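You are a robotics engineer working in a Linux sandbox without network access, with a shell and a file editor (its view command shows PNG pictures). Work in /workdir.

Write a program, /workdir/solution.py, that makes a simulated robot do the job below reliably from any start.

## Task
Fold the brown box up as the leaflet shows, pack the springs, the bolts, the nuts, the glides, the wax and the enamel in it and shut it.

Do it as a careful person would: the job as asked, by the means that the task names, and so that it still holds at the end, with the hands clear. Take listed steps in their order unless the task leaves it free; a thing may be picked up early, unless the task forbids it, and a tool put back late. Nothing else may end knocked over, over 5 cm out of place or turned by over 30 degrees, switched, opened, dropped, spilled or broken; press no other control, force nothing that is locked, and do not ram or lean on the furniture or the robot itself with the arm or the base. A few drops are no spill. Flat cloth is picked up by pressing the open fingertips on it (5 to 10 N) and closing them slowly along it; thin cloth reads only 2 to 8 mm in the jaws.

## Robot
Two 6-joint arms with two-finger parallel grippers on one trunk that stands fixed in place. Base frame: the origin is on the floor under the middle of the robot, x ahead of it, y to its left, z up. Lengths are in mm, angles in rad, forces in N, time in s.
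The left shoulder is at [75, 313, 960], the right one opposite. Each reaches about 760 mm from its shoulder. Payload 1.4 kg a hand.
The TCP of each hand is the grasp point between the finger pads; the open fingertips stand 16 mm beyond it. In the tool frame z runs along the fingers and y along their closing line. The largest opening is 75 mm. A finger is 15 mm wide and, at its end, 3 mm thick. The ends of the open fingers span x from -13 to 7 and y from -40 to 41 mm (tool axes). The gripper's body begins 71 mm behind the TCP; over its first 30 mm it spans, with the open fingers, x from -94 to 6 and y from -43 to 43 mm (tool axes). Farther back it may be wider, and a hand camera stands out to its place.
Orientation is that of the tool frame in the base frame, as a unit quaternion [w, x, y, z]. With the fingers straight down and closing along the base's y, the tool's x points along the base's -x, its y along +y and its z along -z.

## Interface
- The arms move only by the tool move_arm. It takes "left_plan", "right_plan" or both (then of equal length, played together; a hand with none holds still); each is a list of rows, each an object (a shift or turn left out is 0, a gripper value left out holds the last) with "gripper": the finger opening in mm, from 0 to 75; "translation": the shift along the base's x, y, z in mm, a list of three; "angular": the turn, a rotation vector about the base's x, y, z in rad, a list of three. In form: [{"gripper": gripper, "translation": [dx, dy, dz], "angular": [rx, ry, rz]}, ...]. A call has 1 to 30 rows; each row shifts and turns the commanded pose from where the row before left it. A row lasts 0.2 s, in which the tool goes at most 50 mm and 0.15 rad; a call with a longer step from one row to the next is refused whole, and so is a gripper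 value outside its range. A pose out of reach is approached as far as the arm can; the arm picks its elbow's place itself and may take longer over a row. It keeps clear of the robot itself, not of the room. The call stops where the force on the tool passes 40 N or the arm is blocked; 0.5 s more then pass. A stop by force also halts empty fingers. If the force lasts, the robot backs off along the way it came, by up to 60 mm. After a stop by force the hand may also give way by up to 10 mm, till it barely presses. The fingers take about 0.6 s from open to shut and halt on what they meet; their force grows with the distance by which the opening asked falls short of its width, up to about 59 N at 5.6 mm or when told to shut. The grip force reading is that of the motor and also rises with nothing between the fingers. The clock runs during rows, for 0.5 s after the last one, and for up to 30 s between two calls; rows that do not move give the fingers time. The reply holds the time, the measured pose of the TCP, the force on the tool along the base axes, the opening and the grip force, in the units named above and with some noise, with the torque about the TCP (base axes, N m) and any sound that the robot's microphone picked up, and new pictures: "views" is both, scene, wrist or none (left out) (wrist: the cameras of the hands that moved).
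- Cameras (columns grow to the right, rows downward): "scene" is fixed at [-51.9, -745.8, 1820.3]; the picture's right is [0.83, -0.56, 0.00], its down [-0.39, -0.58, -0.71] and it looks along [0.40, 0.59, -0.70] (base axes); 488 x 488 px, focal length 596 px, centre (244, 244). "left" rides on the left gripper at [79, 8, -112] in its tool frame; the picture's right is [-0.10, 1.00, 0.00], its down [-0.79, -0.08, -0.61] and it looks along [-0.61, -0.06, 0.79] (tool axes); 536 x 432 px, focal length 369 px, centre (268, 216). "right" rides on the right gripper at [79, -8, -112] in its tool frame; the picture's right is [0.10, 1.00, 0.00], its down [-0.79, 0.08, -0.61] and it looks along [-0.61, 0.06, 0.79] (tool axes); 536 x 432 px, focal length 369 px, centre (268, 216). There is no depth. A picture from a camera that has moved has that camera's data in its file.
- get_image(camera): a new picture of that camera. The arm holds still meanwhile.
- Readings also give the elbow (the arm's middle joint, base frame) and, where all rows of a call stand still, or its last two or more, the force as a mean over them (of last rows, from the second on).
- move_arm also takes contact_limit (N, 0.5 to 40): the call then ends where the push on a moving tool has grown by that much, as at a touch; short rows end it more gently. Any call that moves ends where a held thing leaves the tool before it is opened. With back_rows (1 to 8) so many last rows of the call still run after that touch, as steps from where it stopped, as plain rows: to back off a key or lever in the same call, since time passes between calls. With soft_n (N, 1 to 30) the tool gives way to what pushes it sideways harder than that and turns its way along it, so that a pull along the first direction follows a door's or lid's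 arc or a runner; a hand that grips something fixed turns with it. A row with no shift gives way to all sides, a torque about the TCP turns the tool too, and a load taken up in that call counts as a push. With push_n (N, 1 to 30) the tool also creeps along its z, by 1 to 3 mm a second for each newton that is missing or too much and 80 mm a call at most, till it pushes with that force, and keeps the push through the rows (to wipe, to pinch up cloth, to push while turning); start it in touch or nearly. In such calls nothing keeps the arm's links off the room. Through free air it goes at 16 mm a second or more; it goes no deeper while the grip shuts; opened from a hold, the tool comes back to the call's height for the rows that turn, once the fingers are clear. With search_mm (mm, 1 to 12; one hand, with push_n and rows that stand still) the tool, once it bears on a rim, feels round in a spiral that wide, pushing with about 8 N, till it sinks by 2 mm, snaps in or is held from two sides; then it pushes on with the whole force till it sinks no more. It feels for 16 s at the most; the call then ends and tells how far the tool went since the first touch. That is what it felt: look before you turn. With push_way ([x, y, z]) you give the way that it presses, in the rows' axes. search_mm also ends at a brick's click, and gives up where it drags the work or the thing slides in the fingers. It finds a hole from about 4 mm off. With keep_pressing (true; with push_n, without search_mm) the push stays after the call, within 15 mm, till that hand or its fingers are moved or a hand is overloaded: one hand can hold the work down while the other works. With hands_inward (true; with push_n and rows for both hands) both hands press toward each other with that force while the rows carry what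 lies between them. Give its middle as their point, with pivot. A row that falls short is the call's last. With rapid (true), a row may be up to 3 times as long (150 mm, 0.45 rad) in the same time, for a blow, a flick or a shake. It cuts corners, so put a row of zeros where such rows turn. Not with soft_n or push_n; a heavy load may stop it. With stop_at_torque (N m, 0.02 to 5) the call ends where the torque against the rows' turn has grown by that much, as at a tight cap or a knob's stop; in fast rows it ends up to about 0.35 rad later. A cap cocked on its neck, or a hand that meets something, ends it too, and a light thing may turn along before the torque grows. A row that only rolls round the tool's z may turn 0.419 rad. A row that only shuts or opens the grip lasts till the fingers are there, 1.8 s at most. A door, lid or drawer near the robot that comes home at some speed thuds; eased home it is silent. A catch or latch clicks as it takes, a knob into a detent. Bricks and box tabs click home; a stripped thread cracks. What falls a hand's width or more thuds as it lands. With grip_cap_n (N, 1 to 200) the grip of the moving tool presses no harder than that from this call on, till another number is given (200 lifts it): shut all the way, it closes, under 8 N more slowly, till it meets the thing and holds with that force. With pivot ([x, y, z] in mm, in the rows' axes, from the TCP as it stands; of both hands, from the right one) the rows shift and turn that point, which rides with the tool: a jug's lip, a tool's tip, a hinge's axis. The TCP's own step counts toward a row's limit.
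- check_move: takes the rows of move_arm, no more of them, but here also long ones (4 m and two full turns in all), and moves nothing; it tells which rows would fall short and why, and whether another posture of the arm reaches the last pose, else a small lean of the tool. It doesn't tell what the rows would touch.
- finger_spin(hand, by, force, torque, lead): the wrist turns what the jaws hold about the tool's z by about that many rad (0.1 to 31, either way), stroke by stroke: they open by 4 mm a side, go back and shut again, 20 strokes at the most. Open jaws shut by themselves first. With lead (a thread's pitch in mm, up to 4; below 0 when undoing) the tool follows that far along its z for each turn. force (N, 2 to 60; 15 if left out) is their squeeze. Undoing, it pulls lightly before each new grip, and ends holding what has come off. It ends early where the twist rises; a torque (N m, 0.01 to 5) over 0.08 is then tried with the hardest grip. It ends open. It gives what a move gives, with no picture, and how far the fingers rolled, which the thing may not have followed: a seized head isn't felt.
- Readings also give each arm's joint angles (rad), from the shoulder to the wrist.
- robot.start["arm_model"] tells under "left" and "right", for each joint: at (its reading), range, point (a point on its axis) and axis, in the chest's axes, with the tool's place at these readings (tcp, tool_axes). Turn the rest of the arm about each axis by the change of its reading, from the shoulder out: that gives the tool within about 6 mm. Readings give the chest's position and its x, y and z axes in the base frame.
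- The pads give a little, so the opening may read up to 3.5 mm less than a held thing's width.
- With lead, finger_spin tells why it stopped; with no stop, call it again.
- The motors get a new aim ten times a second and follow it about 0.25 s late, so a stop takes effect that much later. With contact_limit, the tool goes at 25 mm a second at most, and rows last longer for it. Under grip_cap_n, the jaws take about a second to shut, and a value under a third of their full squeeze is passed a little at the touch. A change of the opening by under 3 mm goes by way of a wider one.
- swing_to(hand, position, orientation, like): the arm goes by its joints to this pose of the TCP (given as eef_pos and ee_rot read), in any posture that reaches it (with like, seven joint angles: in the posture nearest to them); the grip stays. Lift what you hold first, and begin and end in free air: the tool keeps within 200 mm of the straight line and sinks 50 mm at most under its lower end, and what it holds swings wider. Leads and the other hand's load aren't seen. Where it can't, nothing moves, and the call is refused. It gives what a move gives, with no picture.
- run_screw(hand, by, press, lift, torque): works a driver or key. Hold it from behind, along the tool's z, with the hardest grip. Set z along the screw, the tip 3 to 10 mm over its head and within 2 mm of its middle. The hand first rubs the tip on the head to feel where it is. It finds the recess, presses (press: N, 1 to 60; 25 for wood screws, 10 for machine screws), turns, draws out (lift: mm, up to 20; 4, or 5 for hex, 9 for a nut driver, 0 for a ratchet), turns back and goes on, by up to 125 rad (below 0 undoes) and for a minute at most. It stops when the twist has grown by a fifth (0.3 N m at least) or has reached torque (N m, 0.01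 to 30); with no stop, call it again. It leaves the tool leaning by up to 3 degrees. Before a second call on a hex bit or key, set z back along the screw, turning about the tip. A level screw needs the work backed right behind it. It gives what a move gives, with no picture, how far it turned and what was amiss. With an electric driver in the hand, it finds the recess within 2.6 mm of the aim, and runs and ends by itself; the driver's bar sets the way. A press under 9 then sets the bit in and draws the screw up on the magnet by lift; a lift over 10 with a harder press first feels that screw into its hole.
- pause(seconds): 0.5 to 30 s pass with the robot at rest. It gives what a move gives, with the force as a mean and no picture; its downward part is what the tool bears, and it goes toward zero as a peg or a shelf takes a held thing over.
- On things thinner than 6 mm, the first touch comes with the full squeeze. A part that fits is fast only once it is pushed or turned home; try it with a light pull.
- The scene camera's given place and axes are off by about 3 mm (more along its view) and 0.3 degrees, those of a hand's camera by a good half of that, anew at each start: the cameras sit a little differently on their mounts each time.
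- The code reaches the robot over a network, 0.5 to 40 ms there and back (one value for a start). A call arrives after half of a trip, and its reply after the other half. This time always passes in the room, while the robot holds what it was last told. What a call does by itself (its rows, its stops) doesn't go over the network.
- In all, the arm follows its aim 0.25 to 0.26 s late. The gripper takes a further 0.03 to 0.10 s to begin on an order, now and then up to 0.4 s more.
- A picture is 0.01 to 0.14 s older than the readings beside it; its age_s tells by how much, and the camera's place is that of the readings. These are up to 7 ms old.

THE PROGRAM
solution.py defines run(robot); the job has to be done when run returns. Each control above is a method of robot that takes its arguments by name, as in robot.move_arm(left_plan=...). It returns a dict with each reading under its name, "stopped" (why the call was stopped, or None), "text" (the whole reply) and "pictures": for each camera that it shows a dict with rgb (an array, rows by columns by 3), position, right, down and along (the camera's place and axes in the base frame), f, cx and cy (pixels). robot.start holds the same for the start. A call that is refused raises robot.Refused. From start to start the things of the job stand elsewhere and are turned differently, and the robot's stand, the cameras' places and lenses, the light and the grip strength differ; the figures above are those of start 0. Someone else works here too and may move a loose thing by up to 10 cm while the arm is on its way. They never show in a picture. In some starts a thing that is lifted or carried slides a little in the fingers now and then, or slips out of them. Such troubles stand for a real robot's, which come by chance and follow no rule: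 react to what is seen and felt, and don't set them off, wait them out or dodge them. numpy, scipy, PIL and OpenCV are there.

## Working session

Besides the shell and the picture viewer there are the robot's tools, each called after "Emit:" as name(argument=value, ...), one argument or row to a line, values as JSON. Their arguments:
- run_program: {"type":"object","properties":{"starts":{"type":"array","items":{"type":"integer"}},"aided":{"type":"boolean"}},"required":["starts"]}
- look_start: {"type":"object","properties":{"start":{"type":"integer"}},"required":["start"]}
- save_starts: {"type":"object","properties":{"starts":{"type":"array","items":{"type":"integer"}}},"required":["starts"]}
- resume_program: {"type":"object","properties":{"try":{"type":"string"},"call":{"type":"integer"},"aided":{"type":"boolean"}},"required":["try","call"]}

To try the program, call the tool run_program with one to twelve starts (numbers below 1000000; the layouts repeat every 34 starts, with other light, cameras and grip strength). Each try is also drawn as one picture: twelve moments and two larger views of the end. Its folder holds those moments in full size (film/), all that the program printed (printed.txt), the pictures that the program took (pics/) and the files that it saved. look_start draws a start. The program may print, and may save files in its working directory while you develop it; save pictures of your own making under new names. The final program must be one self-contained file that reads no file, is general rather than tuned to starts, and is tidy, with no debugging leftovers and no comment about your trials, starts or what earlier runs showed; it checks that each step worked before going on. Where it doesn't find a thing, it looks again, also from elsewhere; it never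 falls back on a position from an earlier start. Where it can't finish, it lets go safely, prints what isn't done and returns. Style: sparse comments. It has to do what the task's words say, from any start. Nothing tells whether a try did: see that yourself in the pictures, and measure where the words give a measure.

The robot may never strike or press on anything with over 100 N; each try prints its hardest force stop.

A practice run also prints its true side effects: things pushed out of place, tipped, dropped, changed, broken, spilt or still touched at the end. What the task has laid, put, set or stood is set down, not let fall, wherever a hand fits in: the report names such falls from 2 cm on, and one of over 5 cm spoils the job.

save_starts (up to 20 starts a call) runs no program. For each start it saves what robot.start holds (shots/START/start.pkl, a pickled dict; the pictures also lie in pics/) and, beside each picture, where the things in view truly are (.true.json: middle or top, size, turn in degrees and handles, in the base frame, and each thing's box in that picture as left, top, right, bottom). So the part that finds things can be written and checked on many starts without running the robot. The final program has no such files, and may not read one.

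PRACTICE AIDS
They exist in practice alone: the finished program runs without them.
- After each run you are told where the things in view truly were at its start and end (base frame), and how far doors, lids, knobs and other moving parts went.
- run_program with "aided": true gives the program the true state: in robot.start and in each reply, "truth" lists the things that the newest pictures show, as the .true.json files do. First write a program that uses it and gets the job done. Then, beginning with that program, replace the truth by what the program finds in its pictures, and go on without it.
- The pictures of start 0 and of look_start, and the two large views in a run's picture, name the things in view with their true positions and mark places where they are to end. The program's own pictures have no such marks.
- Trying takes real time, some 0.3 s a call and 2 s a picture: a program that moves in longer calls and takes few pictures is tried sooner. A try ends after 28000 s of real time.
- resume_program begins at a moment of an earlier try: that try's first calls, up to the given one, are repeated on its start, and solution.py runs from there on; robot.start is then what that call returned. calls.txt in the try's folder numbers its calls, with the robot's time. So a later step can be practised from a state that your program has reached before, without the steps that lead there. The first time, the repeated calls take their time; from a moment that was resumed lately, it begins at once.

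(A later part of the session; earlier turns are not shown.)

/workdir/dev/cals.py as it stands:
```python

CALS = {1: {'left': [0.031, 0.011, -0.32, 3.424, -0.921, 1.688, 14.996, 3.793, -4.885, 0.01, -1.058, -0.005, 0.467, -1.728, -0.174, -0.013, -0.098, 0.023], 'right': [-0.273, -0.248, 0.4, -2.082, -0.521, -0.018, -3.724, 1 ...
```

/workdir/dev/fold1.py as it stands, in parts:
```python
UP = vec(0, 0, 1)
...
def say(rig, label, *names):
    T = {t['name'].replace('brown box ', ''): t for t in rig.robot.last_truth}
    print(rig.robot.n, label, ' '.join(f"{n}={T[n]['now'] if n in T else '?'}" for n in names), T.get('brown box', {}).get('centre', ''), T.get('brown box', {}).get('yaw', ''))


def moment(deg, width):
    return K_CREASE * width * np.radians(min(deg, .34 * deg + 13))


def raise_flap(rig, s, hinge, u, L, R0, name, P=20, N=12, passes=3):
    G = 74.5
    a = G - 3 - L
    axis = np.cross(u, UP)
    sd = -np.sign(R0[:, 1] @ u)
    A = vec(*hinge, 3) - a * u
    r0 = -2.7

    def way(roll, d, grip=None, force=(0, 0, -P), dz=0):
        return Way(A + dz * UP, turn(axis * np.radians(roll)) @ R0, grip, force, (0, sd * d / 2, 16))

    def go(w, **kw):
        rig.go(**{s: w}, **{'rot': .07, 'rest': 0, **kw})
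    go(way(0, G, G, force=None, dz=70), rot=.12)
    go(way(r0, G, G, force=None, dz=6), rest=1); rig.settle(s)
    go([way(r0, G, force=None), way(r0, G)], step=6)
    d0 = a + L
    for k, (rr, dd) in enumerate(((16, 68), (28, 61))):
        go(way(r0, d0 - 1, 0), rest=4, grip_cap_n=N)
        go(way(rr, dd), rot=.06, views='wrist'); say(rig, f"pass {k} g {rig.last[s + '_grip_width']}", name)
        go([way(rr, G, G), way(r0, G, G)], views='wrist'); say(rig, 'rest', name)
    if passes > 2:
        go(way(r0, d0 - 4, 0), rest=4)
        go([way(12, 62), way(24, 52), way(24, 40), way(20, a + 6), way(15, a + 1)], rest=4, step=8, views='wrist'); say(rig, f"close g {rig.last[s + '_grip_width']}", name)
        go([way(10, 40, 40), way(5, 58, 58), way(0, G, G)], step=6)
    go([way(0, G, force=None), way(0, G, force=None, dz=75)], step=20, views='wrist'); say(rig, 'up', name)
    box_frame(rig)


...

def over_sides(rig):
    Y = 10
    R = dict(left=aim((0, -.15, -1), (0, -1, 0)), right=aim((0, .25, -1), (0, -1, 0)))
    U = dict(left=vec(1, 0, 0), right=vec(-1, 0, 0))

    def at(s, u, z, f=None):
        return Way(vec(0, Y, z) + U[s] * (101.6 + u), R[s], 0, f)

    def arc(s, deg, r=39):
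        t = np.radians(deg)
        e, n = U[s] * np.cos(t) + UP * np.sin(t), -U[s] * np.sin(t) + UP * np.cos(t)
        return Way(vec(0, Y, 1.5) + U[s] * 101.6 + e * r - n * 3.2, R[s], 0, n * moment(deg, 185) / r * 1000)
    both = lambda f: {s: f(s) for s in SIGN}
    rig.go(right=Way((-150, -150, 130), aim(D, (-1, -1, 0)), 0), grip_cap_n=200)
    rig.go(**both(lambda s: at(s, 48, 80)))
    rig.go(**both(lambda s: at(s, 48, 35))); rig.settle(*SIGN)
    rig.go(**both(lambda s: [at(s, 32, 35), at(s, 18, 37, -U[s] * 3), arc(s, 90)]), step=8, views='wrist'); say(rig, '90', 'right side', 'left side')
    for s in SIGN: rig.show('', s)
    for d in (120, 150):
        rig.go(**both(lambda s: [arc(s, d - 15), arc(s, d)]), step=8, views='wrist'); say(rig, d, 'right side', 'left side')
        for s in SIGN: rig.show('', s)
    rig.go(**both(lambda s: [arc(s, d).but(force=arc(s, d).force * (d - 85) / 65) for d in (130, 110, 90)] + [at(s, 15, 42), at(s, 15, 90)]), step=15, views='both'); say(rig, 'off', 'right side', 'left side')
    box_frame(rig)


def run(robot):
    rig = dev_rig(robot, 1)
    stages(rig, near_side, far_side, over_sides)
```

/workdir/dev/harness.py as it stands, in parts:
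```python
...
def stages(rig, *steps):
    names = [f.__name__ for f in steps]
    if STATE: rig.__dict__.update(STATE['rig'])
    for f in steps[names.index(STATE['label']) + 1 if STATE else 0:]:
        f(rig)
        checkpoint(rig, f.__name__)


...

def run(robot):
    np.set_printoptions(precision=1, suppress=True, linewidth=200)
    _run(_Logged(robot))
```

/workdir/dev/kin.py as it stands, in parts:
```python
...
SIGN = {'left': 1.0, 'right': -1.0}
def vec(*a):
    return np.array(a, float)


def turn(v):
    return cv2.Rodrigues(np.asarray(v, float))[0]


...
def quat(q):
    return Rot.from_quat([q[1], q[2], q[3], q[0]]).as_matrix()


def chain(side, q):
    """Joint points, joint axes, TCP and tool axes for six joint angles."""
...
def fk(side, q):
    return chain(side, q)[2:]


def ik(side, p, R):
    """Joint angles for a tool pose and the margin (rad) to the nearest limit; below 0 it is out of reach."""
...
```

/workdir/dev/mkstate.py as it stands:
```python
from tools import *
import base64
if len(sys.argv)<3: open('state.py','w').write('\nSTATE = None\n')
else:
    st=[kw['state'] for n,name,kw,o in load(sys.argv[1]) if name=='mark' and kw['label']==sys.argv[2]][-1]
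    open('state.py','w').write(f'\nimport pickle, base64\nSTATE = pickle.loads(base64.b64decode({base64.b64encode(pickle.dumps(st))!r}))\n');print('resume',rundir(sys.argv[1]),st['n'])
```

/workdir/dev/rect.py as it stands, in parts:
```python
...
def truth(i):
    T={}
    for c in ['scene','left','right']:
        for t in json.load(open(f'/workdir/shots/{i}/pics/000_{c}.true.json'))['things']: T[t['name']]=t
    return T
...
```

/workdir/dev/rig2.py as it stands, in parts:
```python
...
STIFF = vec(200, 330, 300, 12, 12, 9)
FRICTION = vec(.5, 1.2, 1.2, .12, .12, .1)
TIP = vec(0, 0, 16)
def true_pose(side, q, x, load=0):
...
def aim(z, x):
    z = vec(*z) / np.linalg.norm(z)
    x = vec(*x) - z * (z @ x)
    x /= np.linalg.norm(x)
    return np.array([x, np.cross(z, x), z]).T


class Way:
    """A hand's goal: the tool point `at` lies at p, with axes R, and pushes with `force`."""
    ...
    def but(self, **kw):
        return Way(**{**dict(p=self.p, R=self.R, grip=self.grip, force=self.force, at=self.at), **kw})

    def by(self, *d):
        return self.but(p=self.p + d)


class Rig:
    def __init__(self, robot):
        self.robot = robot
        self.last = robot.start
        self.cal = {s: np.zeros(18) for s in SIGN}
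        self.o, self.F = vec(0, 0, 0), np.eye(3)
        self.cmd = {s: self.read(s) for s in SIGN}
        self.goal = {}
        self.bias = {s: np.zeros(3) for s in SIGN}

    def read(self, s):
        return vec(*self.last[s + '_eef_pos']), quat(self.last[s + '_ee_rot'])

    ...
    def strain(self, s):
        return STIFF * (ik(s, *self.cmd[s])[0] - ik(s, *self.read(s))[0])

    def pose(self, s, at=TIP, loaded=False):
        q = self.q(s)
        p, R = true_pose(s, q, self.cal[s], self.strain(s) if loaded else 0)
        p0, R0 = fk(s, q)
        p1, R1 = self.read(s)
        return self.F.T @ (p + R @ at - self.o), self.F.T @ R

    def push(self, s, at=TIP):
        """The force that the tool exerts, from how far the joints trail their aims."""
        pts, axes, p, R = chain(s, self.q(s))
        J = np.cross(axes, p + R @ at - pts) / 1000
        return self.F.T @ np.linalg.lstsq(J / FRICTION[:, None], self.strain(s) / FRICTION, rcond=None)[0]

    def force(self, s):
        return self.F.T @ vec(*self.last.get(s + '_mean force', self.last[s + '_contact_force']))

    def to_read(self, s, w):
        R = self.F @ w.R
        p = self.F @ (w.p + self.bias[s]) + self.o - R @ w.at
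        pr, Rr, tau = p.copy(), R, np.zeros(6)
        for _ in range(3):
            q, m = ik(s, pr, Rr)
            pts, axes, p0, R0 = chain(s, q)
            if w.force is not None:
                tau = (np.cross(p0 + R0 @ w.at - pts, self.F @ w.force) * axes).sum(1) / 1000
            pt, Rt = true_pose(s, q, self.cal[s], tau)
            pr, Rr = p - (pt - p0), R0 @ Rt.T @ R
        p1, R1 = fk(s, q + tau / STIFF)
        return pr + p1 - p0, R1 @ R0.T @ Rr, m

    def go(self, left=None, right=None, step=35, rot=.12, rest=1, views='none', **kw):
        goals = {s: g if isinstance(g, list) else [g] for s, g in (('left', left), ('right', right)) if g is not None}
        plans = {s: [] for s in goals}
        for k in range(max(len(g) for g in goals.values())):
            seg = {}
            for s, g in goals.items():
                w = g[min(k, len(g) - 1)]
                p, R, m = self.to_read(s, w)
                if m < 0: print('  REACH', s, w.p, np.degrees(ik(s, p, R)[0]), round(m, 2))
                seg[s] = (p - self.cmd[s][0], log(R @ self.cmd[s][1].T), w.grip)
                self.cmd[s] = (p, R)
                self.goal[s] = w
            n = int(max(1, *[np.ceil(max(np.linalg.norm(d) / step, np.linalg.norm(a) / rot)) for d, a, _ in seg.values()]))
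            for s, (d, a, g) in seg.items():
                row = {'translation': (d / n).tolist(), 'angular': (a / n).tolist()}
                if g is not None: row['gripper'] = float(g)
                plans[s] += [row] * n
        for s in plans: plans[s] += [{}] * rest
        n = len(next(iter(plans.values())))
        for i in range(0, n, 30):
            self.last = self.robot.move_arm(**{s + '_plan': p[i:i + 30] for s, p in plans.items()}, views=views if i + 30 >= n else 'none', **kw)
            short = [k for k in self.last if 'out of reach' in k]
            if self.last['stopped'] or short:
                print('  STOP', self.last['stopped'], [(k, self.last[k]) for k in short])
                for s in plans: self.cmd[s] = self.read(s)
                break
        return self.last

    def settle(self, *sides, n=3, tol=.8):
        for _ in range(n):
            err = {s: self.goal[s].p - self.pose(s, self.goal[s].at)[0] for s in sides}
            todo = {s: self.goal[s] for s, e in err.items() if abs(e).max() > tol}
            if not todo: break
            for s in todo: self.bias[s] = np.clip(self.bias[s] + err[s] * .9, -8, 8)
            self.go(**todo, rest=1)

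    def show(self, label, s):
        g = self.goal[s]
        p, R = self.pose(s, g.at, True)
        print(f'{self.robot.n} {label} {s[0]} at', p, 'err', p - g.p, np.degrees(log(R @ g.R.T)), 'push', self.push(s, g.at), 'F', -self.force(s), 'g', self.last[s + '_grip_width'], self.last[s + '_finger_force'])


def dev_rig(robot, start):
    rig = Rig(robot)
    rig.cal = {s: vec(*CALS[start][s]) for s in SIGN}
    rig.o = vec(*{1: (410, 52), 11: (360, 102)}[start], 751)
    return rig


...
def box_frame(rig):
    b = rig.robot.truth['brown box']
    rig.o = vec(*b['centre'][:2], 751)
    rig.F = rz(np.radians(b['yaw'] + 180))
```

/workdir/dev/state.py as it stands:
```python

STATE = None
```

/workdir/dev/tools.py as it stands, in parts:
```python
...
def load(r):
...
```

Emit:
run_program(
  starts=[1],
  aided=true,
)

```text
start 1: the program ran to its end; ended at 89 s after 43 calls; force stops 0; side effects: none; picture: runs/015_start1/film.png
truly, at the start (base frame, mm): brown box middle [410.0, 52.0, 752.0], turned -180.0 degrees; springs middle [481.0, 409.0, 758.0], turned 53.0 degrees; brown box inside top [410.0, 50.0, 754.0], turned -180.0 degrees; bolts middle [496.0, 303.0, 761.0], turned -168.0 degrees; nuts middle [306.0, 376.0, 760.0], turned -105.0 degrees; glides middle [439.0, -501.0, 750.0], turned 39.0 degrees; wax middle [327.0, -497.0, 749.0], turned 58.0 degrees; enamel middle [229.0, -350.0, 756.0], turned 42.0 degrees; brown box right side middle [282.0, 52.0, 752.0], turned to 0.0 degrees (shut 90.0, open 0.0); brown box right front ear middle [282.0, 174.0, 752.0], turned to -0.0 degrees (shut 90.0, open 0.0); brown box right back ear middle [282.0, -71.0, 752.0], turned to 0.0 degrees (shut 90.0, open 0.0); brown box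 front wall middle [410.0, 175.0, 752.0], turned to -0.0 degrees (shut 90.0, open 0.0); brown box lid flap middle [410.0, -303.0, 752.0], turned to 0.0 degrees (shut 90.0, open 0.0); brown box wall top middle [410.0, 205.0, 752.0], turned to 0.0 degrees (shut 90.0, open 0.0); brown box inner wall middle [410.0, 234.0, 752.0], turned to 0.0 degrees (shut 90.0, open 0.0); packing board middle [410.0, -30.0, 745.0], turned -90.0 degrees
truly, at the end (base frame, mm): brown box middle [408.0, 50.0, 752.0], turned -179.0 degrees; springs middle [481.0, 409.0, 758.0], turned 53.0 degrees; brown box inside top [408.0, 49.0, 754.0], turned -179.0 degrees; bolts middle [496.0, 303.0, 761.0], turned -168.0 degrees; nuts middle [306.0, 376.0, 760.0], turned -105.0 degrees; glides middle [439.0, -501.0, 750.0], turned 39.0 degrees; wax middle [327.0, -497.0, 749.0], turned 58.0 degrees; brown box right side middle [281.0, 47.0, 761.0], turned to 19.1 degrees (shut 90.0, open 0.0); brown box left side middle [535.0, 54.0, 760.0], turned to 15.9 degrees (shut 90.0, open 0.0); brown box left front ear middle [532.0, 176.0, 760.0], turned to 0.0 degrees (shut 90.0, open 0.0); brown box right front ear middle [278.0, 170.0, 761.0], turned to 0.0 degrees (shut 90.0, open 0.0); brown box right back ear middle [284.0, -75.0, 761.0], turned to 0.0 degrees (shut 90.0, open 0.0); brown box left back ear middle [538.0, -69.0, 760.0], turned to 0.1 degrees (shut 90.0, open 0.0); packing board middle [410.0, -30.0, 745.0], turned -90.0 degrees; brown box front wall middle [405.0, 174.0, 753.0], turned to 0.1 degrees (shut 90.0, open 0.0); brown box back wall middle [411.0, -73.0, 753.0], turned to 0.0 degrees (shut 90.0, open 0.0)
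truly, parts that move: brown box right side turns from 90 (shut) to 0 (open) degrees: 0 at the start, 0 to 42 on the way, 19.1 at the end; brown box right front ear turns from 90 (shut) to 0 (open) degrees: -0 at the start, -0 to -0 on the way, 0 at the end; brown box right back ear turns from 90 (shut) to 0 (open) degrees: 0 at the start, 0 to 0 on the way, 0 at the end; brown box front wall turns from 90 (shut) to 0 (open) degrees: -0 at the start, -0 to 0.1 on the way, 0.1 at the end; brown box lid flap turns from 90 (shut) to 0 (open) degrees: 0 at the start, 0 to 0 on the way, 0 at the end; brown box wall top turns from 90 (shut) to 0 (open) degrees: 0 at the start, 0 to 0 on the way, -0 at the end; brown box inner wall turns from 90 (shut) to 0 (open) degrees: 0 at the start, 0 to 0 on the way, -0 at the end; brown box back wall turns from 90 (shut) to 0 (open) degrees: -0 at the start, -0 to 0.1 on the way, 0 at the end
8 pass 0 g 41.0 right side=4.5 [407.0, 52.0, 752.0] -180.0
9 rest right side=4.5 [406.0, 52.0, 752.0] -180.0
11 pass 1 g 59.6 right side=42.0 [409.0, 51.0, 752.0] -180.0
12 rest right side=17.3 [411.0, 51.0, 752.0] 180.0
14 close g 47.5 right side=40.3 [414.0, 51.0, 752.0] 180.0
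16 up right side=19.1 [415.0, 51.0, 752.0] 180.0
== checkpoint near_side 16
25 pass 0 g 20.6 left side=0.6 [417.0, 52.0, 752.0] 179.0
26 rest left side=0.6 [418.0, 52.0, 752.0] 179.0
28 pass 1 g 45.5 left side=13.0 [417.0, 53.0, 752.0] 180.0
29 rest left side=13.0 [417.0, 53.0, 752.0] 180.0
31 close g 49.4 left side=32.9 [408.0, 51.0, 753.0] -179.0
33 up left side=15.9 [408.0, 50.0, 752.0] -179.0
== checkpoint far_side 33
40 90 right side=19.1 left side=15.9 [408.0, 50.0, 752.0] -179.0
40  l at [44.  17.4 33.3] err [-60.8   7.4  -7.2] [ 1.6 12.4 -2.7] push [-0.4  1.   3.7] F [0.8 0.7 1.5] g 0.0 9.7
40  r at [-59.2  21.7  51.2] err [45.6 11.7 10.7] [  2.  -10.8  -0.6] push [ 1.2  0.3 -2.2] F [ 1.2  1.4 -0.6] g 0.0 38.6
41 120 right side=19.1 left side=15.9 [408.0, 50.0, 752.0] -179.0
41  l at [ 7.7 26.4 24. ] err [-77.2  16.4 -12.8] [ 3.5 15.8 -3.5] push [0.4 1.1 2.2] F [-4.3  2.3  1.3] g 0.0 9.7
41  r at [-35.1  20.5  43.8] err [49.8 10.5  6.9] [  1.9 -11.7  -0.8] push [ 0.6 -0.2 -2.5] F [ 2.9  2.7 -1.4] g 0.0 39.2
  STOP stopped in row 3 (left hand): the arm was blocked (arm near the other arm); the commanded pose is now the measured one []
42 150 right side=19.1 left side=15.9 [408.0, 50.0, 752.0] -179.0
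42  l at [ 9.7 27.7 22.7] err [-59.7  17.7  -1. ] [ 3.9 15.  -3.6] push [0. 0. 0.] F [ 2.6 -1.2  0.6] g 0.0 10.3
42  r at [-35.4  19.8  39.6] err [34.   9.8 15.8] [  1.3 -11.3  -0.7] push [0. 0. 0.] F [-3.4 -4.3  0.7] g 0.0 38.7
43 off right side=19.1 left side=15.9 [408.0, 50.0, 752.0] -179.0
== checkpoint over_sides 43
```

```bash
cd /workdir/dev; python3 - <<'E'
s=open('fold1.py').read()
a=s.index("    rig.go(right=Way((-150, -150, 130)");b=s.index("    for d in (120, 150):")
s=s[:a]+'''    th = dict(left=rig.robot.truth['left side']['now'], right=rig.robot.truth['right side']['now'])

    def edge(s, f, push=1.):
        t0 = np.radians(th[s]); t = t0 + f * (np.radians(72) - t0)
        h = 53 * np.sin(t0) - 2
        z = 1.5 + 53 * np.sin(t) - h
        return at(s, 53 * np.cos(t) + 4, z, -U[s] * push * (moment(np.degrees(t), 185) / .053 / np.sin(t)))
    rig.go(right=Way((-150, -150, 130), aim(D, (-1, -1, 0)), 0), grip_cap_n=200)
    rig.go(**both(lambda s: at(s, 62, 70)))
    rig.go(**both(lambda s: edge(s, 0, 0).by(*U[s] * 7))); rig.settle(*SIGN)
    rig.go(**both(lambda s: edge(s, 0, .4)), step=8)
    for s in SIGN: rig.show('', s)
    for f in (.2, .6):
        rig.go(**both(lambda s: [edge(s, f - .2), edge(s, f)]), step=8, views='wrist'); say(rig, f, 'right side', 'left side')
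        for s in SIGN: rig.show('', s)
    rig.go(**both(lambda s: [edge(s, .8), edge(s, 1), arc(s, 90)]), step=8, views='wrist'); say(rig, '90', 'right side', 'left side')
    for s in SIGN: rig.show('', s)
'''+s[b:]
open('fold1.py','w').write(s)
E
python3 mkstate.py 015 far_side; ./build.sh kin.py cals.py state.py rig2.py fold1.py harness.py
```

```text
resume /workdir/runs/015_start1 33
```

Emit:
resume_program(
  try="015_start1",
  call=33,
  aided=true,
)

```text
start 1: the program ran to its end; ended at 89 s after 13 calls; force stops 0; side effects: spares box right front ear is still touched; picture: runs/016_start1/film.png
truly, at the start (base frame, mm): brown box middle [410.0, 52.0, 752.0], turned -180.0 degrees; springs middle [481.0, 409.0, 758.0], turned 53.0 degrees; brown box inside top [410.0, 50.0, 754.0], turned -180.0 degrees; bolts middle [496.0, 303.0, 761.0], turned -168.0 degrees; nuts middle [306.0, 376.0, 760.0], turned -105.0 degrees; glides middle [439.0, -501.0, 750.0], turned 39.0 degrees; wax middle [327.0, -497.0, 749.0], turned 58.0 degrees; enamel middle [229.0, -350.0, 756.0], turned 42.0 degrees; brown box right side middle [282.0, 52.0, 752.0], turned to 0.0 degrees (shut 90.0, open 0.0); brown box right front ear middle [282.0, 174.0, 752.0], turned to -0.0 degrees (shut 90.0, open 0.0); brown box right back ear middle [282.0, -71.0, 752.0], turned to 0.0 degrees (shut 90.0, open 0.0); brown box front wall middle [410.0, 175.0, 752.0], turned to -0.0 degrees (shut 90.0, open 0.0); brown box lid flap middle [410.0, -303.0, 752.0], turned to 0.0 degrees (shut 90.0, open 0.0); brown box wall top middle [410.0, 205.0, 752.0], turned to 0.0 degrees (shut 90.0, open 0.0); brown box inner wall middle [410.0, 234.0, 752.0],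 turned to 0.0 degrees (shut 90.0, open 0.0); packing board middle [410.0, -30.0, 745.0], turned -90.0 degrees
truly, at the end (base frame, mm): brown box middle [301.0, 36.0, 752.0], turned -172.0 degrees; springs middle [481.0, 409.0, 758.0], turned 53.0 degrees; brown box inside top [301.0, 35.0, 754.0], turned -172.0 degrees; bolts middle [496.0, 303.0, 761.0], turned -168.0 degrees; nuts middle [306.0, 376.0, 760.0], turned -105.0 degrees; glides middle [439.0, -501.0, 750.0], turned 39.0 degrees; wax middle [327.0, -497.0, 749.0], turned 58.0 degrees; brown box left side middle [418.0, 53.0, 773.0], turned to 51.0 degrees (shut 90.0, open 0.0); brown box right side middle [189.0, 21.0, 777.0], turned to 64.3 degrees (shut 90.0, open 0.0); brown box front wall middle [284.0, 159.0, 752.0], turned to 0.0 degrees (shut 90.0, open 0.0); brown box right front ear middle [173.0, 143.0, 777.0], turned to 2.2 degrees (shut 90.0, open 0.0); brown box wall top middle [280.0, 188.0, 753.0], turned to 0.0 degrees (shut 90.0, open 0.0); brown box back wall middle [318.0, -86.0, 752.0], turned to -0.0 degrees (shut 90.0, open 0.0); brown box left back ear middle [434.0, -69.0, 773.0], turned to 0.0 degrees (shut 90.0, open 0.0); packing board middle [410.0, -30.0, 745.0], turned -90.0 degrees; brown box left front ear middle [401.0, 174.0, 773.0], turned to 0.0 degrees (shut 90.0, open 0.0)
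truly, parts that move: brown box right side turns from 90 (shut) to 0 (open) degrees: 0 at the start, 0 to 67.9 on the way, 64.3 at the end; brown box right front ear turns from 90 (shut) to 0 (open) degrees: -0 at the start, -0 to 2.2 on the way, 2.2 at the end; brown box right back ear turns from 90 (shut) to 0 (open) degrees: 0 at the start, 0 to 0 on the way, 0 at the end; brown box front wall turns from 90 (shut) to 0 (open) degrees: -0 at the start, -0 to 0.1 on the way, 0 at the end; brown box lid flap turns from 90 (shut) to 0 (open) degrees: 0 at the start, 0 to 0 on the way, 0 at the end; brown box wall top turns from 90 (shut) to 0 (open) degrees: 0 at the start, 0 to 0 on the way, 0 at the end; brown box inner wall turns from 90 (shut) to 0 (open) degrees: 0 at the start, 0 to 0 on the way, -0 at the end; brown box back wall turns from 90 (shut) to 0 (open) degrees: -0 at the start, -0 to 0.1 on the way, -0 at the end
  REACH left [163.6  10.   70. ] [ 19.   73.5  21.3  78.7  82.4 108.5] -0.03
40  l at [154.9   8.6   0.9] err [-0.7 -1.4 -2.6] [-0.3 -0.2 -0.5] push [-4.7  0.5  0.3] F [-10.5   0.7  -1.5] g 0.1 0.0
40  r at [-153.5   12.8    6.2] err [2.2 2.8 2.7] [ 0.4 -0.7 -0.6] push [ 3.5  0.3 -3.6] F [ 7.2  3.7 -1.5] g 0.0 35.9
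41 0.2 right side=30.2 left side=30.8 [408.0, 51.0, 752.0] -179.0
41  l at [151.5   8.2  10.9] err [-0.1 -1.8 -1.4] [-0.4 -0.5 -0.8] push [-8.2  0.6 -0. ] F [-13.1   0.4  -2.6] g 0.1 0.1
41  r at [-150.4   11.5   12. ] err [ 1.3  1.5 -0.4] [-0.  -0.2 -1.1] push [7.2 0.1 0.2] F [10.4 -0.4 -0.9] g 0.0 35.9
42 0.6 right side=51.2 left side=51.2 [408.0, 51.0, 752.0] -179.0
42  l at [139.5   7.3  26.8] err [ 0.5 -2.7 -0.3] [-0.5 -0.5 -1.3] push [-6.7  0.3 -0.2] F [-13.3  -0.4  -2. ] g 0.1 0.1
42  r at [-138.1   11.6   27.5] err [1.  1.6 0.3] [-0.1 -0.3 -1.4] push [ 6.1  0.1 -0.2] F [ 9.5  2.1 -2.5] g 0.0 35.5
43 90 right side=61.2 left side=55.2 [326.0, 41.0, 752.0] -172.0
43  l at [48.8 16.5 33. ] err [-56.    6.5  -7.5] [ 1.7 11.9 -2.9] push [-0.6  0.5  3.3] F [-5.3  1.8  0.5] g 0.1 0.0
43  r at [-60.   21.   52.3] err [44.8 11.  11.8] [  2.  -10.5  -0.9] push [ 1.6  0.6 -3.3] F [ 3.1  3.4 -0.5] g 0.0 36.2
44 120 right side=67.9 left side=55.4 [296.0, 38.0, 752.0] -171.0
44  l at [13.9 24.1 23.1] err [-71.   14.1 -13.8] [ 2.6 14.7 -3.4] push [-1.   1.1  0.6] F [-5.   1.4 -0.6] g 0.1 0.1
44  r at [-34.7  19.7  44.9] err [50.2  9.7  8. ] [  1.7 -11.6  -0.6] push [ 0.7  0.  -3. ] F [ 3.7  3.7 -1.2] g 0.0 36.2
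  STOP stopped in row 3 (left hand): the arm was blocked (arm near the other arm); the commanded pose is now the measured one []
45 150 right side=67.1 left side=55.4 [298.0, 37.0, 752.0] -172.0
45  l at [19.5 23.7 24.3] err [-49.9  13.7   0.6] [ 2.9 13.  -3.1] push [0. 0. 0.] F [ 3.4 -1.1 -0.6] g 0.1 0.0
45  r at [-35.1  19.1  40.4] err [34.3  9.1 16.6] [  1.3 -11.3  -0.6] push [0. 0. 0.] F [-3.2 -3.4  1.7] g 0.0 36.4
46 off right side=64.3 left side=51.0 [301.0, 36.0, 752.0] -172.0
== checkpoint over_sides 46
```

```bash
cd /workdir/dev; python3 - <<'E'
s=open('fold1.py').read()
a=s.index("def over_sides(rig):");b=s.index("def run(robot):")
s=s[:a]+'''def over_sides(rig):
    Y = 10
    R = dict(left=aim((0, -.3, -1), (0, -1, 0)), right=aim((0, .25, -1), (0, -1, 0)))
    U = dict(left=vec(1, 0, 0), right=vec(-1, 0, 0))
    th = dict(left=rig.robot.truth['left side']['now'], right=rig.robot.truth['right side']['now'])
    at = {s: vec(6, 0, 16) for s in SIGN}
    both = lambda f: {s: f(s) for s in SIGN}

    def place(s, u, z, f=None):
        return Way(vec(0, Y, z) + U[s] * (101.6 + u), R[s], 0, f, at[s])

    def normal(s, deg):
        t = np.radians(max(deg, 90))
        return -U[s] * np.sin(t) + UP * np.cos(t)

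    def way(s, deg, f, r=36):
        t = np.radians(deg)
        if deg < 85:
            z = min(53 * (np.sin(t) - np.sin(np.radians(th[s]))) + 3, 32)
            return place(s, 53 * np.cos(t) + 4, z, normal(s, deg) * f)
        return place(s, r * np.cos(t) + 3.2 * np.sin(t), 1.5 + r * np.sin(t) - 3.2 * np.cos(t), normal(s, deg) * f)
    rig.go(right=Way((-150, -150, 130), aim(D, (-1, -1, 0)), 0), grip_cap_n=10)
    rig.go(**both(lambda s: place(s, 61, 60)))
    rig.go(**both(lambda s: way(s, th[s], 0).by(*U[s] * 7))); rig.settle(*SIGN)
    rig.go(**both(lambda s: way(s, th[s], 3)), step=8)
    f = 6
    for deg in (32, 45, 58, 70, 80, 90, 100, 112, 124, 136, 146, 151, 151):
        rig.go(**both(lambda s: way(s, deg, f)), step=8, rest=0, views='wrist' if deg in (58, 90, 124, 151) else 'none')
        P = {s: rig.pose(s, at[s], True)[0] for s in SIGN}
        fs = [rig.push(s, at[s]) @ normal(s, deg) for s in SIGN]
        f = np.mean(fs)
        u = (P['left'][0] - P['right'][0]) / 2 - 101.6
        z = (P['left'][2] + P['right'][2]) / 2 - 1.5
        r = np.hypot(u, z)
        say(rig, f"{deg} f {np.round(fs, 1)} L {P['left']} R {P['right']} r {r:.1f} ang {np.degrees(np.arctan2(z, u) + 3.2 / r):.0f}", 'right side', 'left side')
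    rig.go(**both(lambda s: [way(s, d, f * (d - 88) / 63 * .8) for d in (135, 120, 105, 90)] + [place(s, 15, 42), place(s, 15, 90)]), step=15, views='both'); say(rig, 'off', 'right side', 'left side')
    box_frame(rig)


'''+s[b:]
open('fold1.py','w').write(s)
E
./build.sh kin.py cals.py state.py rig2.py fold1.py harness.py
```

```text
(no output)
```

Emit:
resume_program(
  try="015_start1",
  call=33,
  aided=true,
)

```text
start 1: the program ran to its end; ended at 90 s after 21 calls; force stops 0; side effects: none; picture: runs/017_start1/film.png
truly, at the start (base frame, mm): brown box middle [410.0, 52.0, 752.0], turned -180.0 degrees; springs middle [481.0, 409.0, 758.0], turned 53.0 degrees; brown box inside top [410.0, 50.0, 754.0], turned -180.0 degrees; bolts middle [496.0, 303.0, 761.0], turned -168.0 degrees; nuts middle [306.0, 376.0, 760.0], turned -105.0 degrees; glides middle [439.0, -501.0, 750.0], turned 39.0 degrees; wax middle [327.0, -497.0, 749.0], turned 58.0 degrees; enamel middle [229.0, -350.0, 756.0], turned 42.0 degrees; brown box right side middle [282.0, 52.0, 752.0], turned to 0.0 degrees (shut 90.0, open 0.0); brown box right front ear middle [282.0, 174.0, 752.0], turned to -0.0 degrees (shut 90.0, open 0.0); brown box right back ear middle [282.0, -71.0, 752.0], turned to 0.0 degrees (shut 90.0, open 0.0); brown box front wall middle [410.0, 175.0, 752.0], turned to -0.0 degrees (shut 90.0, open 0.0); brown box lid flap middle [410.0, -303.0, 752.0], turned to 0.0 degrees (shut 90.0, open 0.0); brown box wall top middle [410.0, 205.0, 752.0], turned to 0.0 degrees (shut 90.0, open 0.0); brown box inner wall middle [410.0, 234.0, 752.0], turned to 0.0 degrees (shut 90.0, open 0.0); packing board middle [410.0, -30.0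, 745.0], turned -90.0 degrees
truly, at the end (base frame, mm): brown box middle [433.0, 55.0, 752.0], turned 177.0 degrees; springs middle [481.0, 409.0, 758.0], turned 53.0 degrees; brown box inside top [433.0, 53.0, 754.0], turned 177.0 degrees; bolts middle [496.0, 303.0, 761.0], turned -168.0 degrees; nuts middle [306.0, 376.0, 760.0], turned -105.0 degrees; glides middle [439.0, -501.0, 750.0], turned 39.0 degrees; wax middle [327.0, -497.0, 749.0], turned 58.0 degrees; brown box right side middle [307.0, 60.0, 763.0], turned to 23.7 degrees (shut 90.0, open 0.0); brown box left side middle [560.0, 49.0, 758.0], turned to 13.0 degrees (shut 90.0, open 0.0); brown box left front ear middle [566.0, 172.0, 759.0], turned to 0.1 degrees (shut 90.0, open 0.0); brown box right front ear middle [313.0, 183.0, 763.0], turned to -0.0 degrees (shut 90.0, open 0.0); brown box right back ear middle [302.0, -62.0, 763.0], turned to 0.0 degrees (shut 90.0, open 0.0); brown box front wall middle [439.0, 178.0, 753.0], turned to 0.2 degrees (shut 90.0, open 0.0); brown box left back ear middle [555.0, -73.0, 759.0], turned to 0.1 degrees (shut 90.0, open 0.0); brown box wall top middle [440.0, 208.0, 753.0], turned to -0.0 degrees (shut 90.0, open 0.0); packing board middle [410.0, -30.0, 745.0], turned -90.0 degrees
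truly, parts that move: brown box right side turns from 90 (shut) to 0 (open) degrees: 0 at the start, 0 to 31.6 on the way, 23.7 at the end; brown box right front ear turns from 90 (shut) to 0 (open) degrees: -0 at the start, -0 to -0 on the way, -0 at the end; brown box right back ear turns from 90 (shut) to 0 (open) degrees: 0 at the start, 0 to 0 on the way, 0 at the end; brown box front wall turns from 90 (shut) to 0 (open) degrees: -0 at the start, -0 to 0.6 on the way, 0.2 at the end; brown box lid flap turns from 90 (shut) to 0 (open) degrees: 0 at the start, 0 to 0 on the way, 0 at the end; brown box wall top turns from 90 (shut) to 0 (open) degrees: 0 at the start, 0 to 0 on the way, -0 at the end; brown box inner wall turns from 90 (shut) to 0 (open) degrees: 0 at the start, 0 to 0 on the way, -0 at the end; brown box left side turns from 90 (shut) to 0 (open) degrees: 19.3 at the start, 4.3 to 19.3 on the way, 13 at the end
41 32 f [4.5 3.2] L [140.2   5.2   7.8] R [-137.7   15.6   12.7] r 38.3 ang 18 right side=31.6 left side=4.3 [422.0, 54.0, 760.0] 178.0
42 45 f [ 0.3 -0. ] L [122.8  12.    8.9] R [-126.    18.2   21.7] r 26.6 ang 38 right side=24.3 left side=13.0 [433.0, 55.0, 752.0] 177.0
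43 58 f [-0.5 -0.4] L [129.9  12.6  18.5] R [-131.    13.6   29.7] r 36.6 ang 43 right side=23.7 left side=13.0 [433.0, 55.0, 752.0] 177.0
44 70 f [-0.7 -0.3] L [124.2  12.8  20.9] R [-124.5   11.9   32.7] r 34.1 ang 53 right side=23.7 left side=13.0 [433.0, 55.0, 752.0] 177.0
45 80 f [-0.6 -0.2] L [116.9  11.9  21.3] R [-117.5   10.6   32.8] r 30.0 ang 65 right side=23.7 left side=13.0 [433.0, 55.0, 752.0] 177.0
46 90 f [-0.4 -0.3] L [105.6  12.3  26.8] R [-107.3   11.    36.8] r 30.7 ang 87 right side=23.7 left side=13.0 [433.0, 55.0, 752.0] 177.0
47 100 f [-0.6  0.4] L [98.9 12.2 27.5] R [-100.5   11.    37.4] r 31.0 ang 99 right side=23.7 left side=13.0 [433.0, 55.0, 752.0] 177.0
48 112 f [-0.7  1.3] L [88.8 12.4 24.7] R [-90.1  13.1  37.4] r 31.9 ang 118 right side=23.7 left side=13.0 [433.0, 55.0, 752.0] 177.0
49 124 f [-0.9  2.6] L [81.6 12.9 22.1] R [-84.8   9.8  33.6] r 32.1 ang 131 right side=23.7 left side=13.0 [433.0, 55.0, 752.0] 177.0
50 136 f [-0.9  3.4] L [72.8 13.4 17. ] R [-75.9  14.4  30.8] r 35.3 ang 146 right side=23.7 left side=13.0 [433.0, 55.0, 752.0] 177.0
51 146 f [-0.8  2.9] L [65.9 15.1 10.5] R [-70.2  13.   25.5] r 37.3 ang 159 right side=23.7 left side=13.0 [433.0, 55.0, 752.0] 177.0
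52 151 f [-0.6  3.3] L [64.7 15.6  8.4] R [-71.4  11.4  22.1] r 36.2 ang 163 right side=23.7 left side=13.0 [433.0, 55.0, 752.0] 177.0
53 151 f [-0.9  2.6] L [66.1 14.5  8.5] R [-69.6  11.4  22.4] r 36.5 ang 163 right side=23.7 left side=13.0 [433.0, 55.0, 752.0] 177.0
54 off right side=23.7 left side=13.0 [433.0, 55.0, 752.0] 177.0
== checkpoint over_sides 54
```

```bash
cd /workdir/dev; head -3 ../runs/017_start1/printed.txt; cat > t7.py <<'E'
from tools import *
from kin import *
np.set_printoptions(precision=2,suppress=True,linewidth=200)
MASSES = vec(1.2, 1.0, 0.45, 0.4, 0.7) * 9.81e-3
def grav(side,q):
    pts, axes, p, R = chain(side, q)
    cs = np.array([(pts[1] + pts[2]) / 2, (pts[2] + pts[3]) / 2, (pts[3] + pts[4]) / 2, pts[4] + R[:, 2] * 20, pts[4] + R @ vec(5, 0, 70)])
    t = np.zeros(6)
    for j in range(1, 6):
        d = MASSES[j - 1:] @ (cs[j - 1:] - pts[j])
        t[j] = d[0] * axes[j][1] - d[1] * axes[j][0]
    return t
for r in sys.argv[1:]:
    L=load(r);o=L[0][3]
    cmd={s:(vec(*o[s+'_eef_pos']),quat(o[s+'_ee_rot'])) for s in SIGN}
    rows={s:[] for s in SIGN}
    for n,name,kw,o in L[1:]:
        if name!='move_arm': continue
        for s in SIGN:
            if s+'_plan' not in kw: continue
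            p,R=cmd[s];Q=[ik(s,p,R)[0]]
            for row in kw.get(s+'_plan',[]):
                p=p+vec(*row.get('translation',(0,0,0)));R=turn(row.get('angular',(0,0,0)))@R
                Q.append(ik(s,p,R)[0])
            bad=o['stopped'] or any('out of reach' in k for k in o)
            if bad: p,R=vec(*o[s+'_eef_pos']),quat(o[s+'_ee_rot'])
            cmd[s]=(p,R)
            if bad: continue
            Q=np.array(Q);play=np.zeros(6)
            w=np.radians([.15,.2,.25,.6,.6,.6])
            for d in np.diff(Q,axis=0): play=np.clip(play+d/w,-1,1)
            q=np.delete(o[s+'_joint angles'],2)
            rows[s].append((np.degrees(Q[-1]-q),grav(s,q),play))
    for s in SIGN:
        E,G,Pl=[np.array(a) for a in zip(*rows[s])]
        print(r,s,len(E))
        for j in range(6):
            A=np.c_[G[:,j],Pl[:,j],Pl[:,j]*abs(G[:,j]),np.ones(len(E))];k=np.linalg.lstsq(A,E[:,j],rcond=None)[0]
            A2=np.c_[G[:,j],Pl[:,j]];k2=np.linalg.lstsq(A2,E[:,j],rcond=None)[0]
            print('  ',j,'G range',G[:,j].min().round(1),G[:,j].max().round(1),'std',E[:,j].std().round(2),k,np.std(A@k-E[:,j]).round(2),'|',k2,np.std(A2@k2-E[:,j]).round(2))
E
python3 t7.py 004_start1 004_start11
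```

```text
41 32 f [4.5 3.2] L [140.2   5.2   7.8] R [-137.7   15.6   12.7] r 38.3 ang 18 right side=31.6 left side=4.3 [422.0, 54.0, 760.0] 178.0
42 45 f [ 0.3 -0. ] L [122.8  12.    8.9] R [-126.    18.2   21.7] r 26.6 ang 38 right side=24.3 left side=13.0 [433.0, 55.0, 752.0] 177.0
43 58 f [-0.5 -0.4] L [129.9  12.6  18.5] R [-131.    13.6   29.7] r 36.6 ang 43 right side=23.7 left side=13.0 [433.0, 55.0, 752.0] 177.0
004_start1 left 25
   0 G range 0.0 0.0 std 0.1 [ 0.    0.02  0.   -0.18] 0.1 | [0.   0.04] 0.11
   1 G range 5.0 11.9 std 0.38 [-0.01  0.41 -0.01 -0.05] 0.22 | [-0.01  0.33] 0.22
   2 G range 2.9 5.5 std 0.45 [-0.13 -0.8   0.21  0.77] 0.38 | [0.02 0.24] 0.39
   3 G range -0.6 1.2 std 0.51 [ 0.19  0.32  0.23 -0.09] 0.38 | [-0.05  0.35] 0.39
   4 G range -0.4 0.3 std 0.56 [0.47 0.39 1.07 0.05] 0.27 | [-0.08  0.5 ] 0.28
   5 G range -0.0 0.0 std 0.58 [-7.68  0.45  7.82 -0.19] 0.17 | [-5.34  0.55] 0.18
004_start1 right 25
   0 G range 0.0 0.0 std 0.17 [0.   0.05 0.   0.09] 0.16 | [0.   0.05] 0.16
   1 G range 3.8 10.8 std 0.34 [ 0.03  0.37 -0.02 -0.34] 0.24 | [-0.01  0.26] 0.25
   2 G range 3.8 5.5 std 0.31 [-0.02 -0.5   0.13 -0.09] 0.27 | [-0.04  0.15] 0.28
   3 G range -0.5 0.7 std 0.64 [-0.21  0.54  0.03  0.33] 0.29 | [0.35 0.69] 0.33
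   4 G range -0.3 0.4 std 0.61 [-0.4   0.55  0.24  0.06] 0.15 | [-0.47  0.58] 0.15
   5 G range -0.0 0.0 std 0.65 [ 6.26  0.64 -1.03  0.02] 0.16 | [6.2  0.63] 0.16
004_start11 left 25
   0 G range 0.0 0.0 std 0.22 [0.   0.01 0.   0.04] 0.22 | [0.   0.01] 0.22
   1 G range 4.6 10.8 std 0.31 [-0.02  0.23  0.   -0.08] 0.22 | [-0.03  0.26] 0.22
   2 G range 3.8 5.3 std 0.41 [-0.48 -1.72  0.36  2.63] 0.35 | [0.05 0.1 ] 0.41
   3 G range -0.6 0.6 std 0.51 [ 0.02  0.35  0.23 -0.07] 0.31 | [-0.11  0.37] 0.32
   4 G range -0.4 0.3 std 0.56 [-0.54  0.46  0.33  0.15] 0.16 | [-0.68  0.48] 0.17
   5 G range -0.0 0.0 std 0.56 [ 6.04  0.5   2.32 -0.03] 0.24 | [6.41 0.52] 0.24
004_start11 right 25
   0 G range 0.0 0.0 std 0.14 [ 0.    0.02  0.   -0.13] 0.13 | [0.   0.02] 0.13
   1 G range 5.6 10.9 std 0.26 [-0.    0.01  0.02 -0.12] 0.21 | [-0.02  0.16] 0.21
   2 G range 3.8 5.5 std 0.38 [-0.06 -1.01  0.22  0.15] 0.35 | [-0.03  0.09] 0.36
   3 G range -0.5 0.8 std 0.56 [0.22 0.33 0.56 0.16] 0.31 | [0.35 0.54] 0.33
   4 G range -0.4 0.4 std 0.52 [ 0.07  0.36  0.85 -0.06] 0.17 | [-0.26  0.47] 0.2
   5 G range -0.0 0.0 std 0.63 [ -1.59   0.72 -11.71   0.06] 0.23 | [-2.14  0.59] 0.25
```

```bash
cd /workdir/dev; python3 - <<'E'
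s=open('rig2.py').read()
s=s.replace("FRICTION = vec(.5, 1.2, 1.2, .12, .12, .1)","STICK = np.radians([.1, .28, .2, .5, .52, .58])")
s=s.replace("""        self.bias = {s: np.zeros(3) for s in SIGN}
""","""        self.aim = {s: self.q(s) for s in SIGN}
        self.drag = {s: np.zeros(6) for s in SIGN}
""")
a=s.index("    def pose(self, s");b=s.index("    def force(self, s)")
s=s[:a]+'''    def pose(self, s, at=TIP, loaded=False):
        q = self.q(s)
        p, R = true_pose(s, q, self.cal[s], self.strain(s) if loaded else 0)
        p = p + self.read(s)[0] - fk(s, q)[0]
        return self.F.T @ (p + R @ at - self.o), self.F.T @ R

    def push(self, s, at=TIP):
        """The force that the tool exerts, from how far the joints trail their aims."""
        pts, axes, p, R = chain(s, self.q(s))
        J = np.cross(axes, p + R @ at - pts) / 1000
        doubt = STIFF * np.maximum(STICK, .004)
        return self.F.T @ np.linalg.lstsq(J / doubt[:, None], (self.strain(s) - STIFF * self.drag[s]) / doubt, rcond=None)[0]

'''+s[b:]
a=s.index("    def to_read(self");b=s.index("    def go(self")
s=s[:a]+'''    def joints(self, s, w):
        """Joint readings at which the hand is truly at w, the torques for its push, and the margin of reach."""
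        R = self.F @ w.R
        p = self.F @ w.p + self.o - R @ w.at
        pr, Rr, tau = p.copy(), R, np.zeros(6)
        for _ in range(3):
            q, m = ik(s, pr, Rr)
            pts, axes, p0, R0 = chain(s, q)
            if w.force is not None:
                tau = (np.cross(p0 + R0 @ w.at - pts, self.F @ w.force) * axes).sum(1) / 1000
            pt, Rt = true_pose(s, q, self.cal[s], tau)
            pr, Rr = p - (pt - p0), R0 @ Rt.T @ R
        q, m = ik(s, pr, Rr)
        return q, tau, m

    def to_read(self, s, w):
        q, tau, m = self.joints(s, w)
        if w is not self.goal.get(s):
            self.drag[s] = np.clip(self.drag[s] + 4 * (q - self.aim[s]), -STICK, STICK)
        self.aim[s] = q
        return *fk(s, q + tau / STIFF + self.drag[s]), m

'''+s[b:]
a=s.index("    def settle(self");b=s.index("    def show(self")
s=s[:a]+'''    def settle(self, *sides, n=3, tol=1.):
        for _ in range(n):
            todo = {s: self.goal[s] for s in sides if abs(self.goal[s].p - self.pose(s, self.goal[s].at)[0]).max() > tol}
            if not todo: break
            for s in todo:
                e = self.aim[s] - self.q(s)
                fresh = np.where(e * self.drag[s] > 0, self.drag[s] + e, np.sign(e) * STICK * .8)
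                self.drag[s] = np.where(abs(e) > vec(1, 1, 1.5, 2.5, 2.5, 5) * 1e-3, fresh, self.drag[s])
            self.go(**todo, rest=0)

'''+s[b:]
open('rig2.py','w').write(s)

s=open('fold1.py').read()
a=s.index("def raise_flap");
s=s[:a]+'''def raise_flap(rig, s, hinge, u, L, R0, name, P=20, N=12, enough=12):
    G = 74.5
    a = G - 4 - L
    axis = np.cross(u, UP)
    sd = -np.sign(R0[:, 1] @ u)
    A = vec(*hinge, 3) - a * u
    r0 = -2.7

    def way(roll, d, grip=None, force=(0, 0, -P), dz=0):
        return Way(A + dz * UP, turn(axis * np.radians(roll)) @ R0, grip, force, (0, sd * d / 2, 16))

    def go(w, **kw):
        rig.go(**{s: w}, **{'rot': .07, 'rest': 0, **kw})
    go(way(0, G, G, force=None, dz=70), rot=.12)
    go([way(r0, G, G, force=None, dz=14), way(r0, G, G, force=None, dz=6)]); rig.show('pre', s); rig.settle(s); rig.show('settled', s)
    go([way(r0, G, force=None), way(r0, G)], step=6)
    d0 = a + L
    for k in range(4):
        rr, dd = (16, 68) if rig.robot.truth[name]['now'] < 3 else (28, 61)
        go(way(r0, d0 - 1, 0), rest=4, grip_cap_n=N)
        g0 = rig.last[s + '_grip_width']
        go(way(rr, dd), rot=.06); g = rig.last[s + '_grip_width']
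        go([way(rr, G, G), way(r0, G, G)], views='wrist'); say(rig, f'pass {k} g {g0} {g} rest', name)
        if rig.robot.truth[name]['now'] > enough: break
    go([way(0, G, force=None), way(0, G, force=None, dz=75)], step=20, views='wrist')
    box_frame(rig)


CORNER = vec(6, 0, 16)


def hold(rig, s, p, R, P=20):
    w = Way((*p, 3), R, 0, None, CORNER if R[2, 0] < -.1 else TIP)
    rig.go(**{s: w.by(0, 0, 80)}, rest=0)
    rig.go(**{s: [w.by(0, 0, 10), w, w.but(force=(0, 0, -P))]}, step=12, rest=0)
    return w.but(force=(0, 0, -P))


def unhold(rig, s, w):
    rig.go(**{s: [w.but(force=None), w.but(force=None).by(0, 0, 90)]}, step=20, rest=0)


def fold_down(rig, s, h, hw, hinge, u, R, name, final=151):
    th = rig.robot.truth[name]['now']
    H = vec(*hinge, 0)

    def normal(deg):
        t = np.radians(max(deg, 90))
        return -u * np.sin(t) + UP * np.cos(t)

    def way(deg, f, r=38):
        t = np.radians(deg)
        if deg < 85:
            p = (53 * np.cos(t) + 4) * u + min(53 * (np.sin(t) - np.sin(np.radians(th))) + 3, 34) * UP
        else:
            p = (r * np.cos(t) + 3 * np.sin(t)) * u + (1.5 + r * np.sin(t) - 3 * np.cos(t)) * UP
        return Way(H + p, R, 0, normal(deg) * f, CORNER)

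    def go(w, **kw):
        f = w[-1].force * (1, 1, 0)
        rig.go(**{s: w, h: hw.but(force=hw.force - .5 * f)}, step=8, rest=0, **kw)
    rig.go(**{s: way(th, 0).by(*(u * 8 + UP * 60))}, grip_cap_n=10)
    rig.go(**{s: way(th, 0).by(*u * 8)}, step=20); rig.settle(s)
    go([way(th, 0), way(th, 7)])
    go([way(d, f) for d, f in ((th + 10, 7.5), (40, 7), (55, 6), (70, 4))], views='wrist'); say(rig, '70', name)
    f = 4
    for deg in (80, 90, 102, 114, 126, 138, final - 5, final, final):
        go([way(deg, f)], views='wrist' if deg in (90, 126, final) else 'none')
        p = rig.pose(s, CORNER, True)[0] - H
        f = rig.push(s, CORNER) @ normal(deg)
        r = np.hypot(p @ u, p[2] - 1.5)
        say(rig, f"{deg} f {f:.1f} p {p} r {r:.1f} ang {np.degrees(np.arctan2(p[2] - 1.5, p @ u) + 3 / r):.0f}", name)
    go([way(d, f * (d - 88) / 63 * .8) for d in (135, 120, 105, 90)] + [way(90, 0).by(*u * 10)])
    rig.go(**{s: way(90, 0).by(*(u * 10 + UP * 55))}, views='wrist'); say(rig, 'off', name)


def near_side(rig):
    rig.go(left=Way((-80, 30, 110), aim(D, (-1, 1, 0)), 75), right=Way((0, -200, 130), aim(D, (-1, -1, 0)), 0))
    raise_flap(rig, 'left', (-101.6, 30), vec(-1, 0, 0), 53.1, aim(D, (0, 1, 0)), 'right side')


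def near_over(rig):
    rig.go(left=Way((-150, 30, 90), aim(D, (0, 1, 0)), 0), grip_cap_n=10)
    hw = hold(rig, 'right', (60, 0), aim((0, .45, -.9), (0, -1, 0)))
    fold_down(rig, 'left', 'right', hw, (-101.6, 5), vec(-1, 0, 0), aim((0, -.2, -1), (0, 1, 0)), 'right side')
    unhold(rig, 'right', hw)
    rig.go(right=Way((0, -200, 130), aim(D, (-1, -1, 0)), 0))
    box_frame(rig)


def far_side(rig):
    rig.go(left=Way((0, 60, 110), aim(D, (-1, 0, 0)), 75))
    raise_flap(rig, 'left', (101.6, 60), vec(1, 0, 0), 53.1, aim((0, -.15, -1), (0, -1, 0)), 'left side')


def far_over(rig):
    rig.go(left=Way((150, 30, 80), aim((0, -.4, -1), (0, -1, 0)), 0), grip_cap_n=10)
    hw = hold(rig, 'right', (-60, 0), aim((0, .45, -.9), (0, -1, 0)))
    fold_down(rig, 'left', 'right', hw, (101.6, 5), vec(1, 0, 0), aim((0, -.4, -1), (0, -1, 0)), 'left side')
    unhold(rig, 'right', hw)
    box_frame(rig)


def run(robot):
    rig = dev_rig(robot, 1)
    stages(rig, near_side, near_over, far_side, far_over)
'''
open('fold1.py','w').write(s)
E
python3 mkstate.py; ./build.sh kin.py cals.py state.py rig2.py fold1.py harness.py
```

```text
(no output)
```

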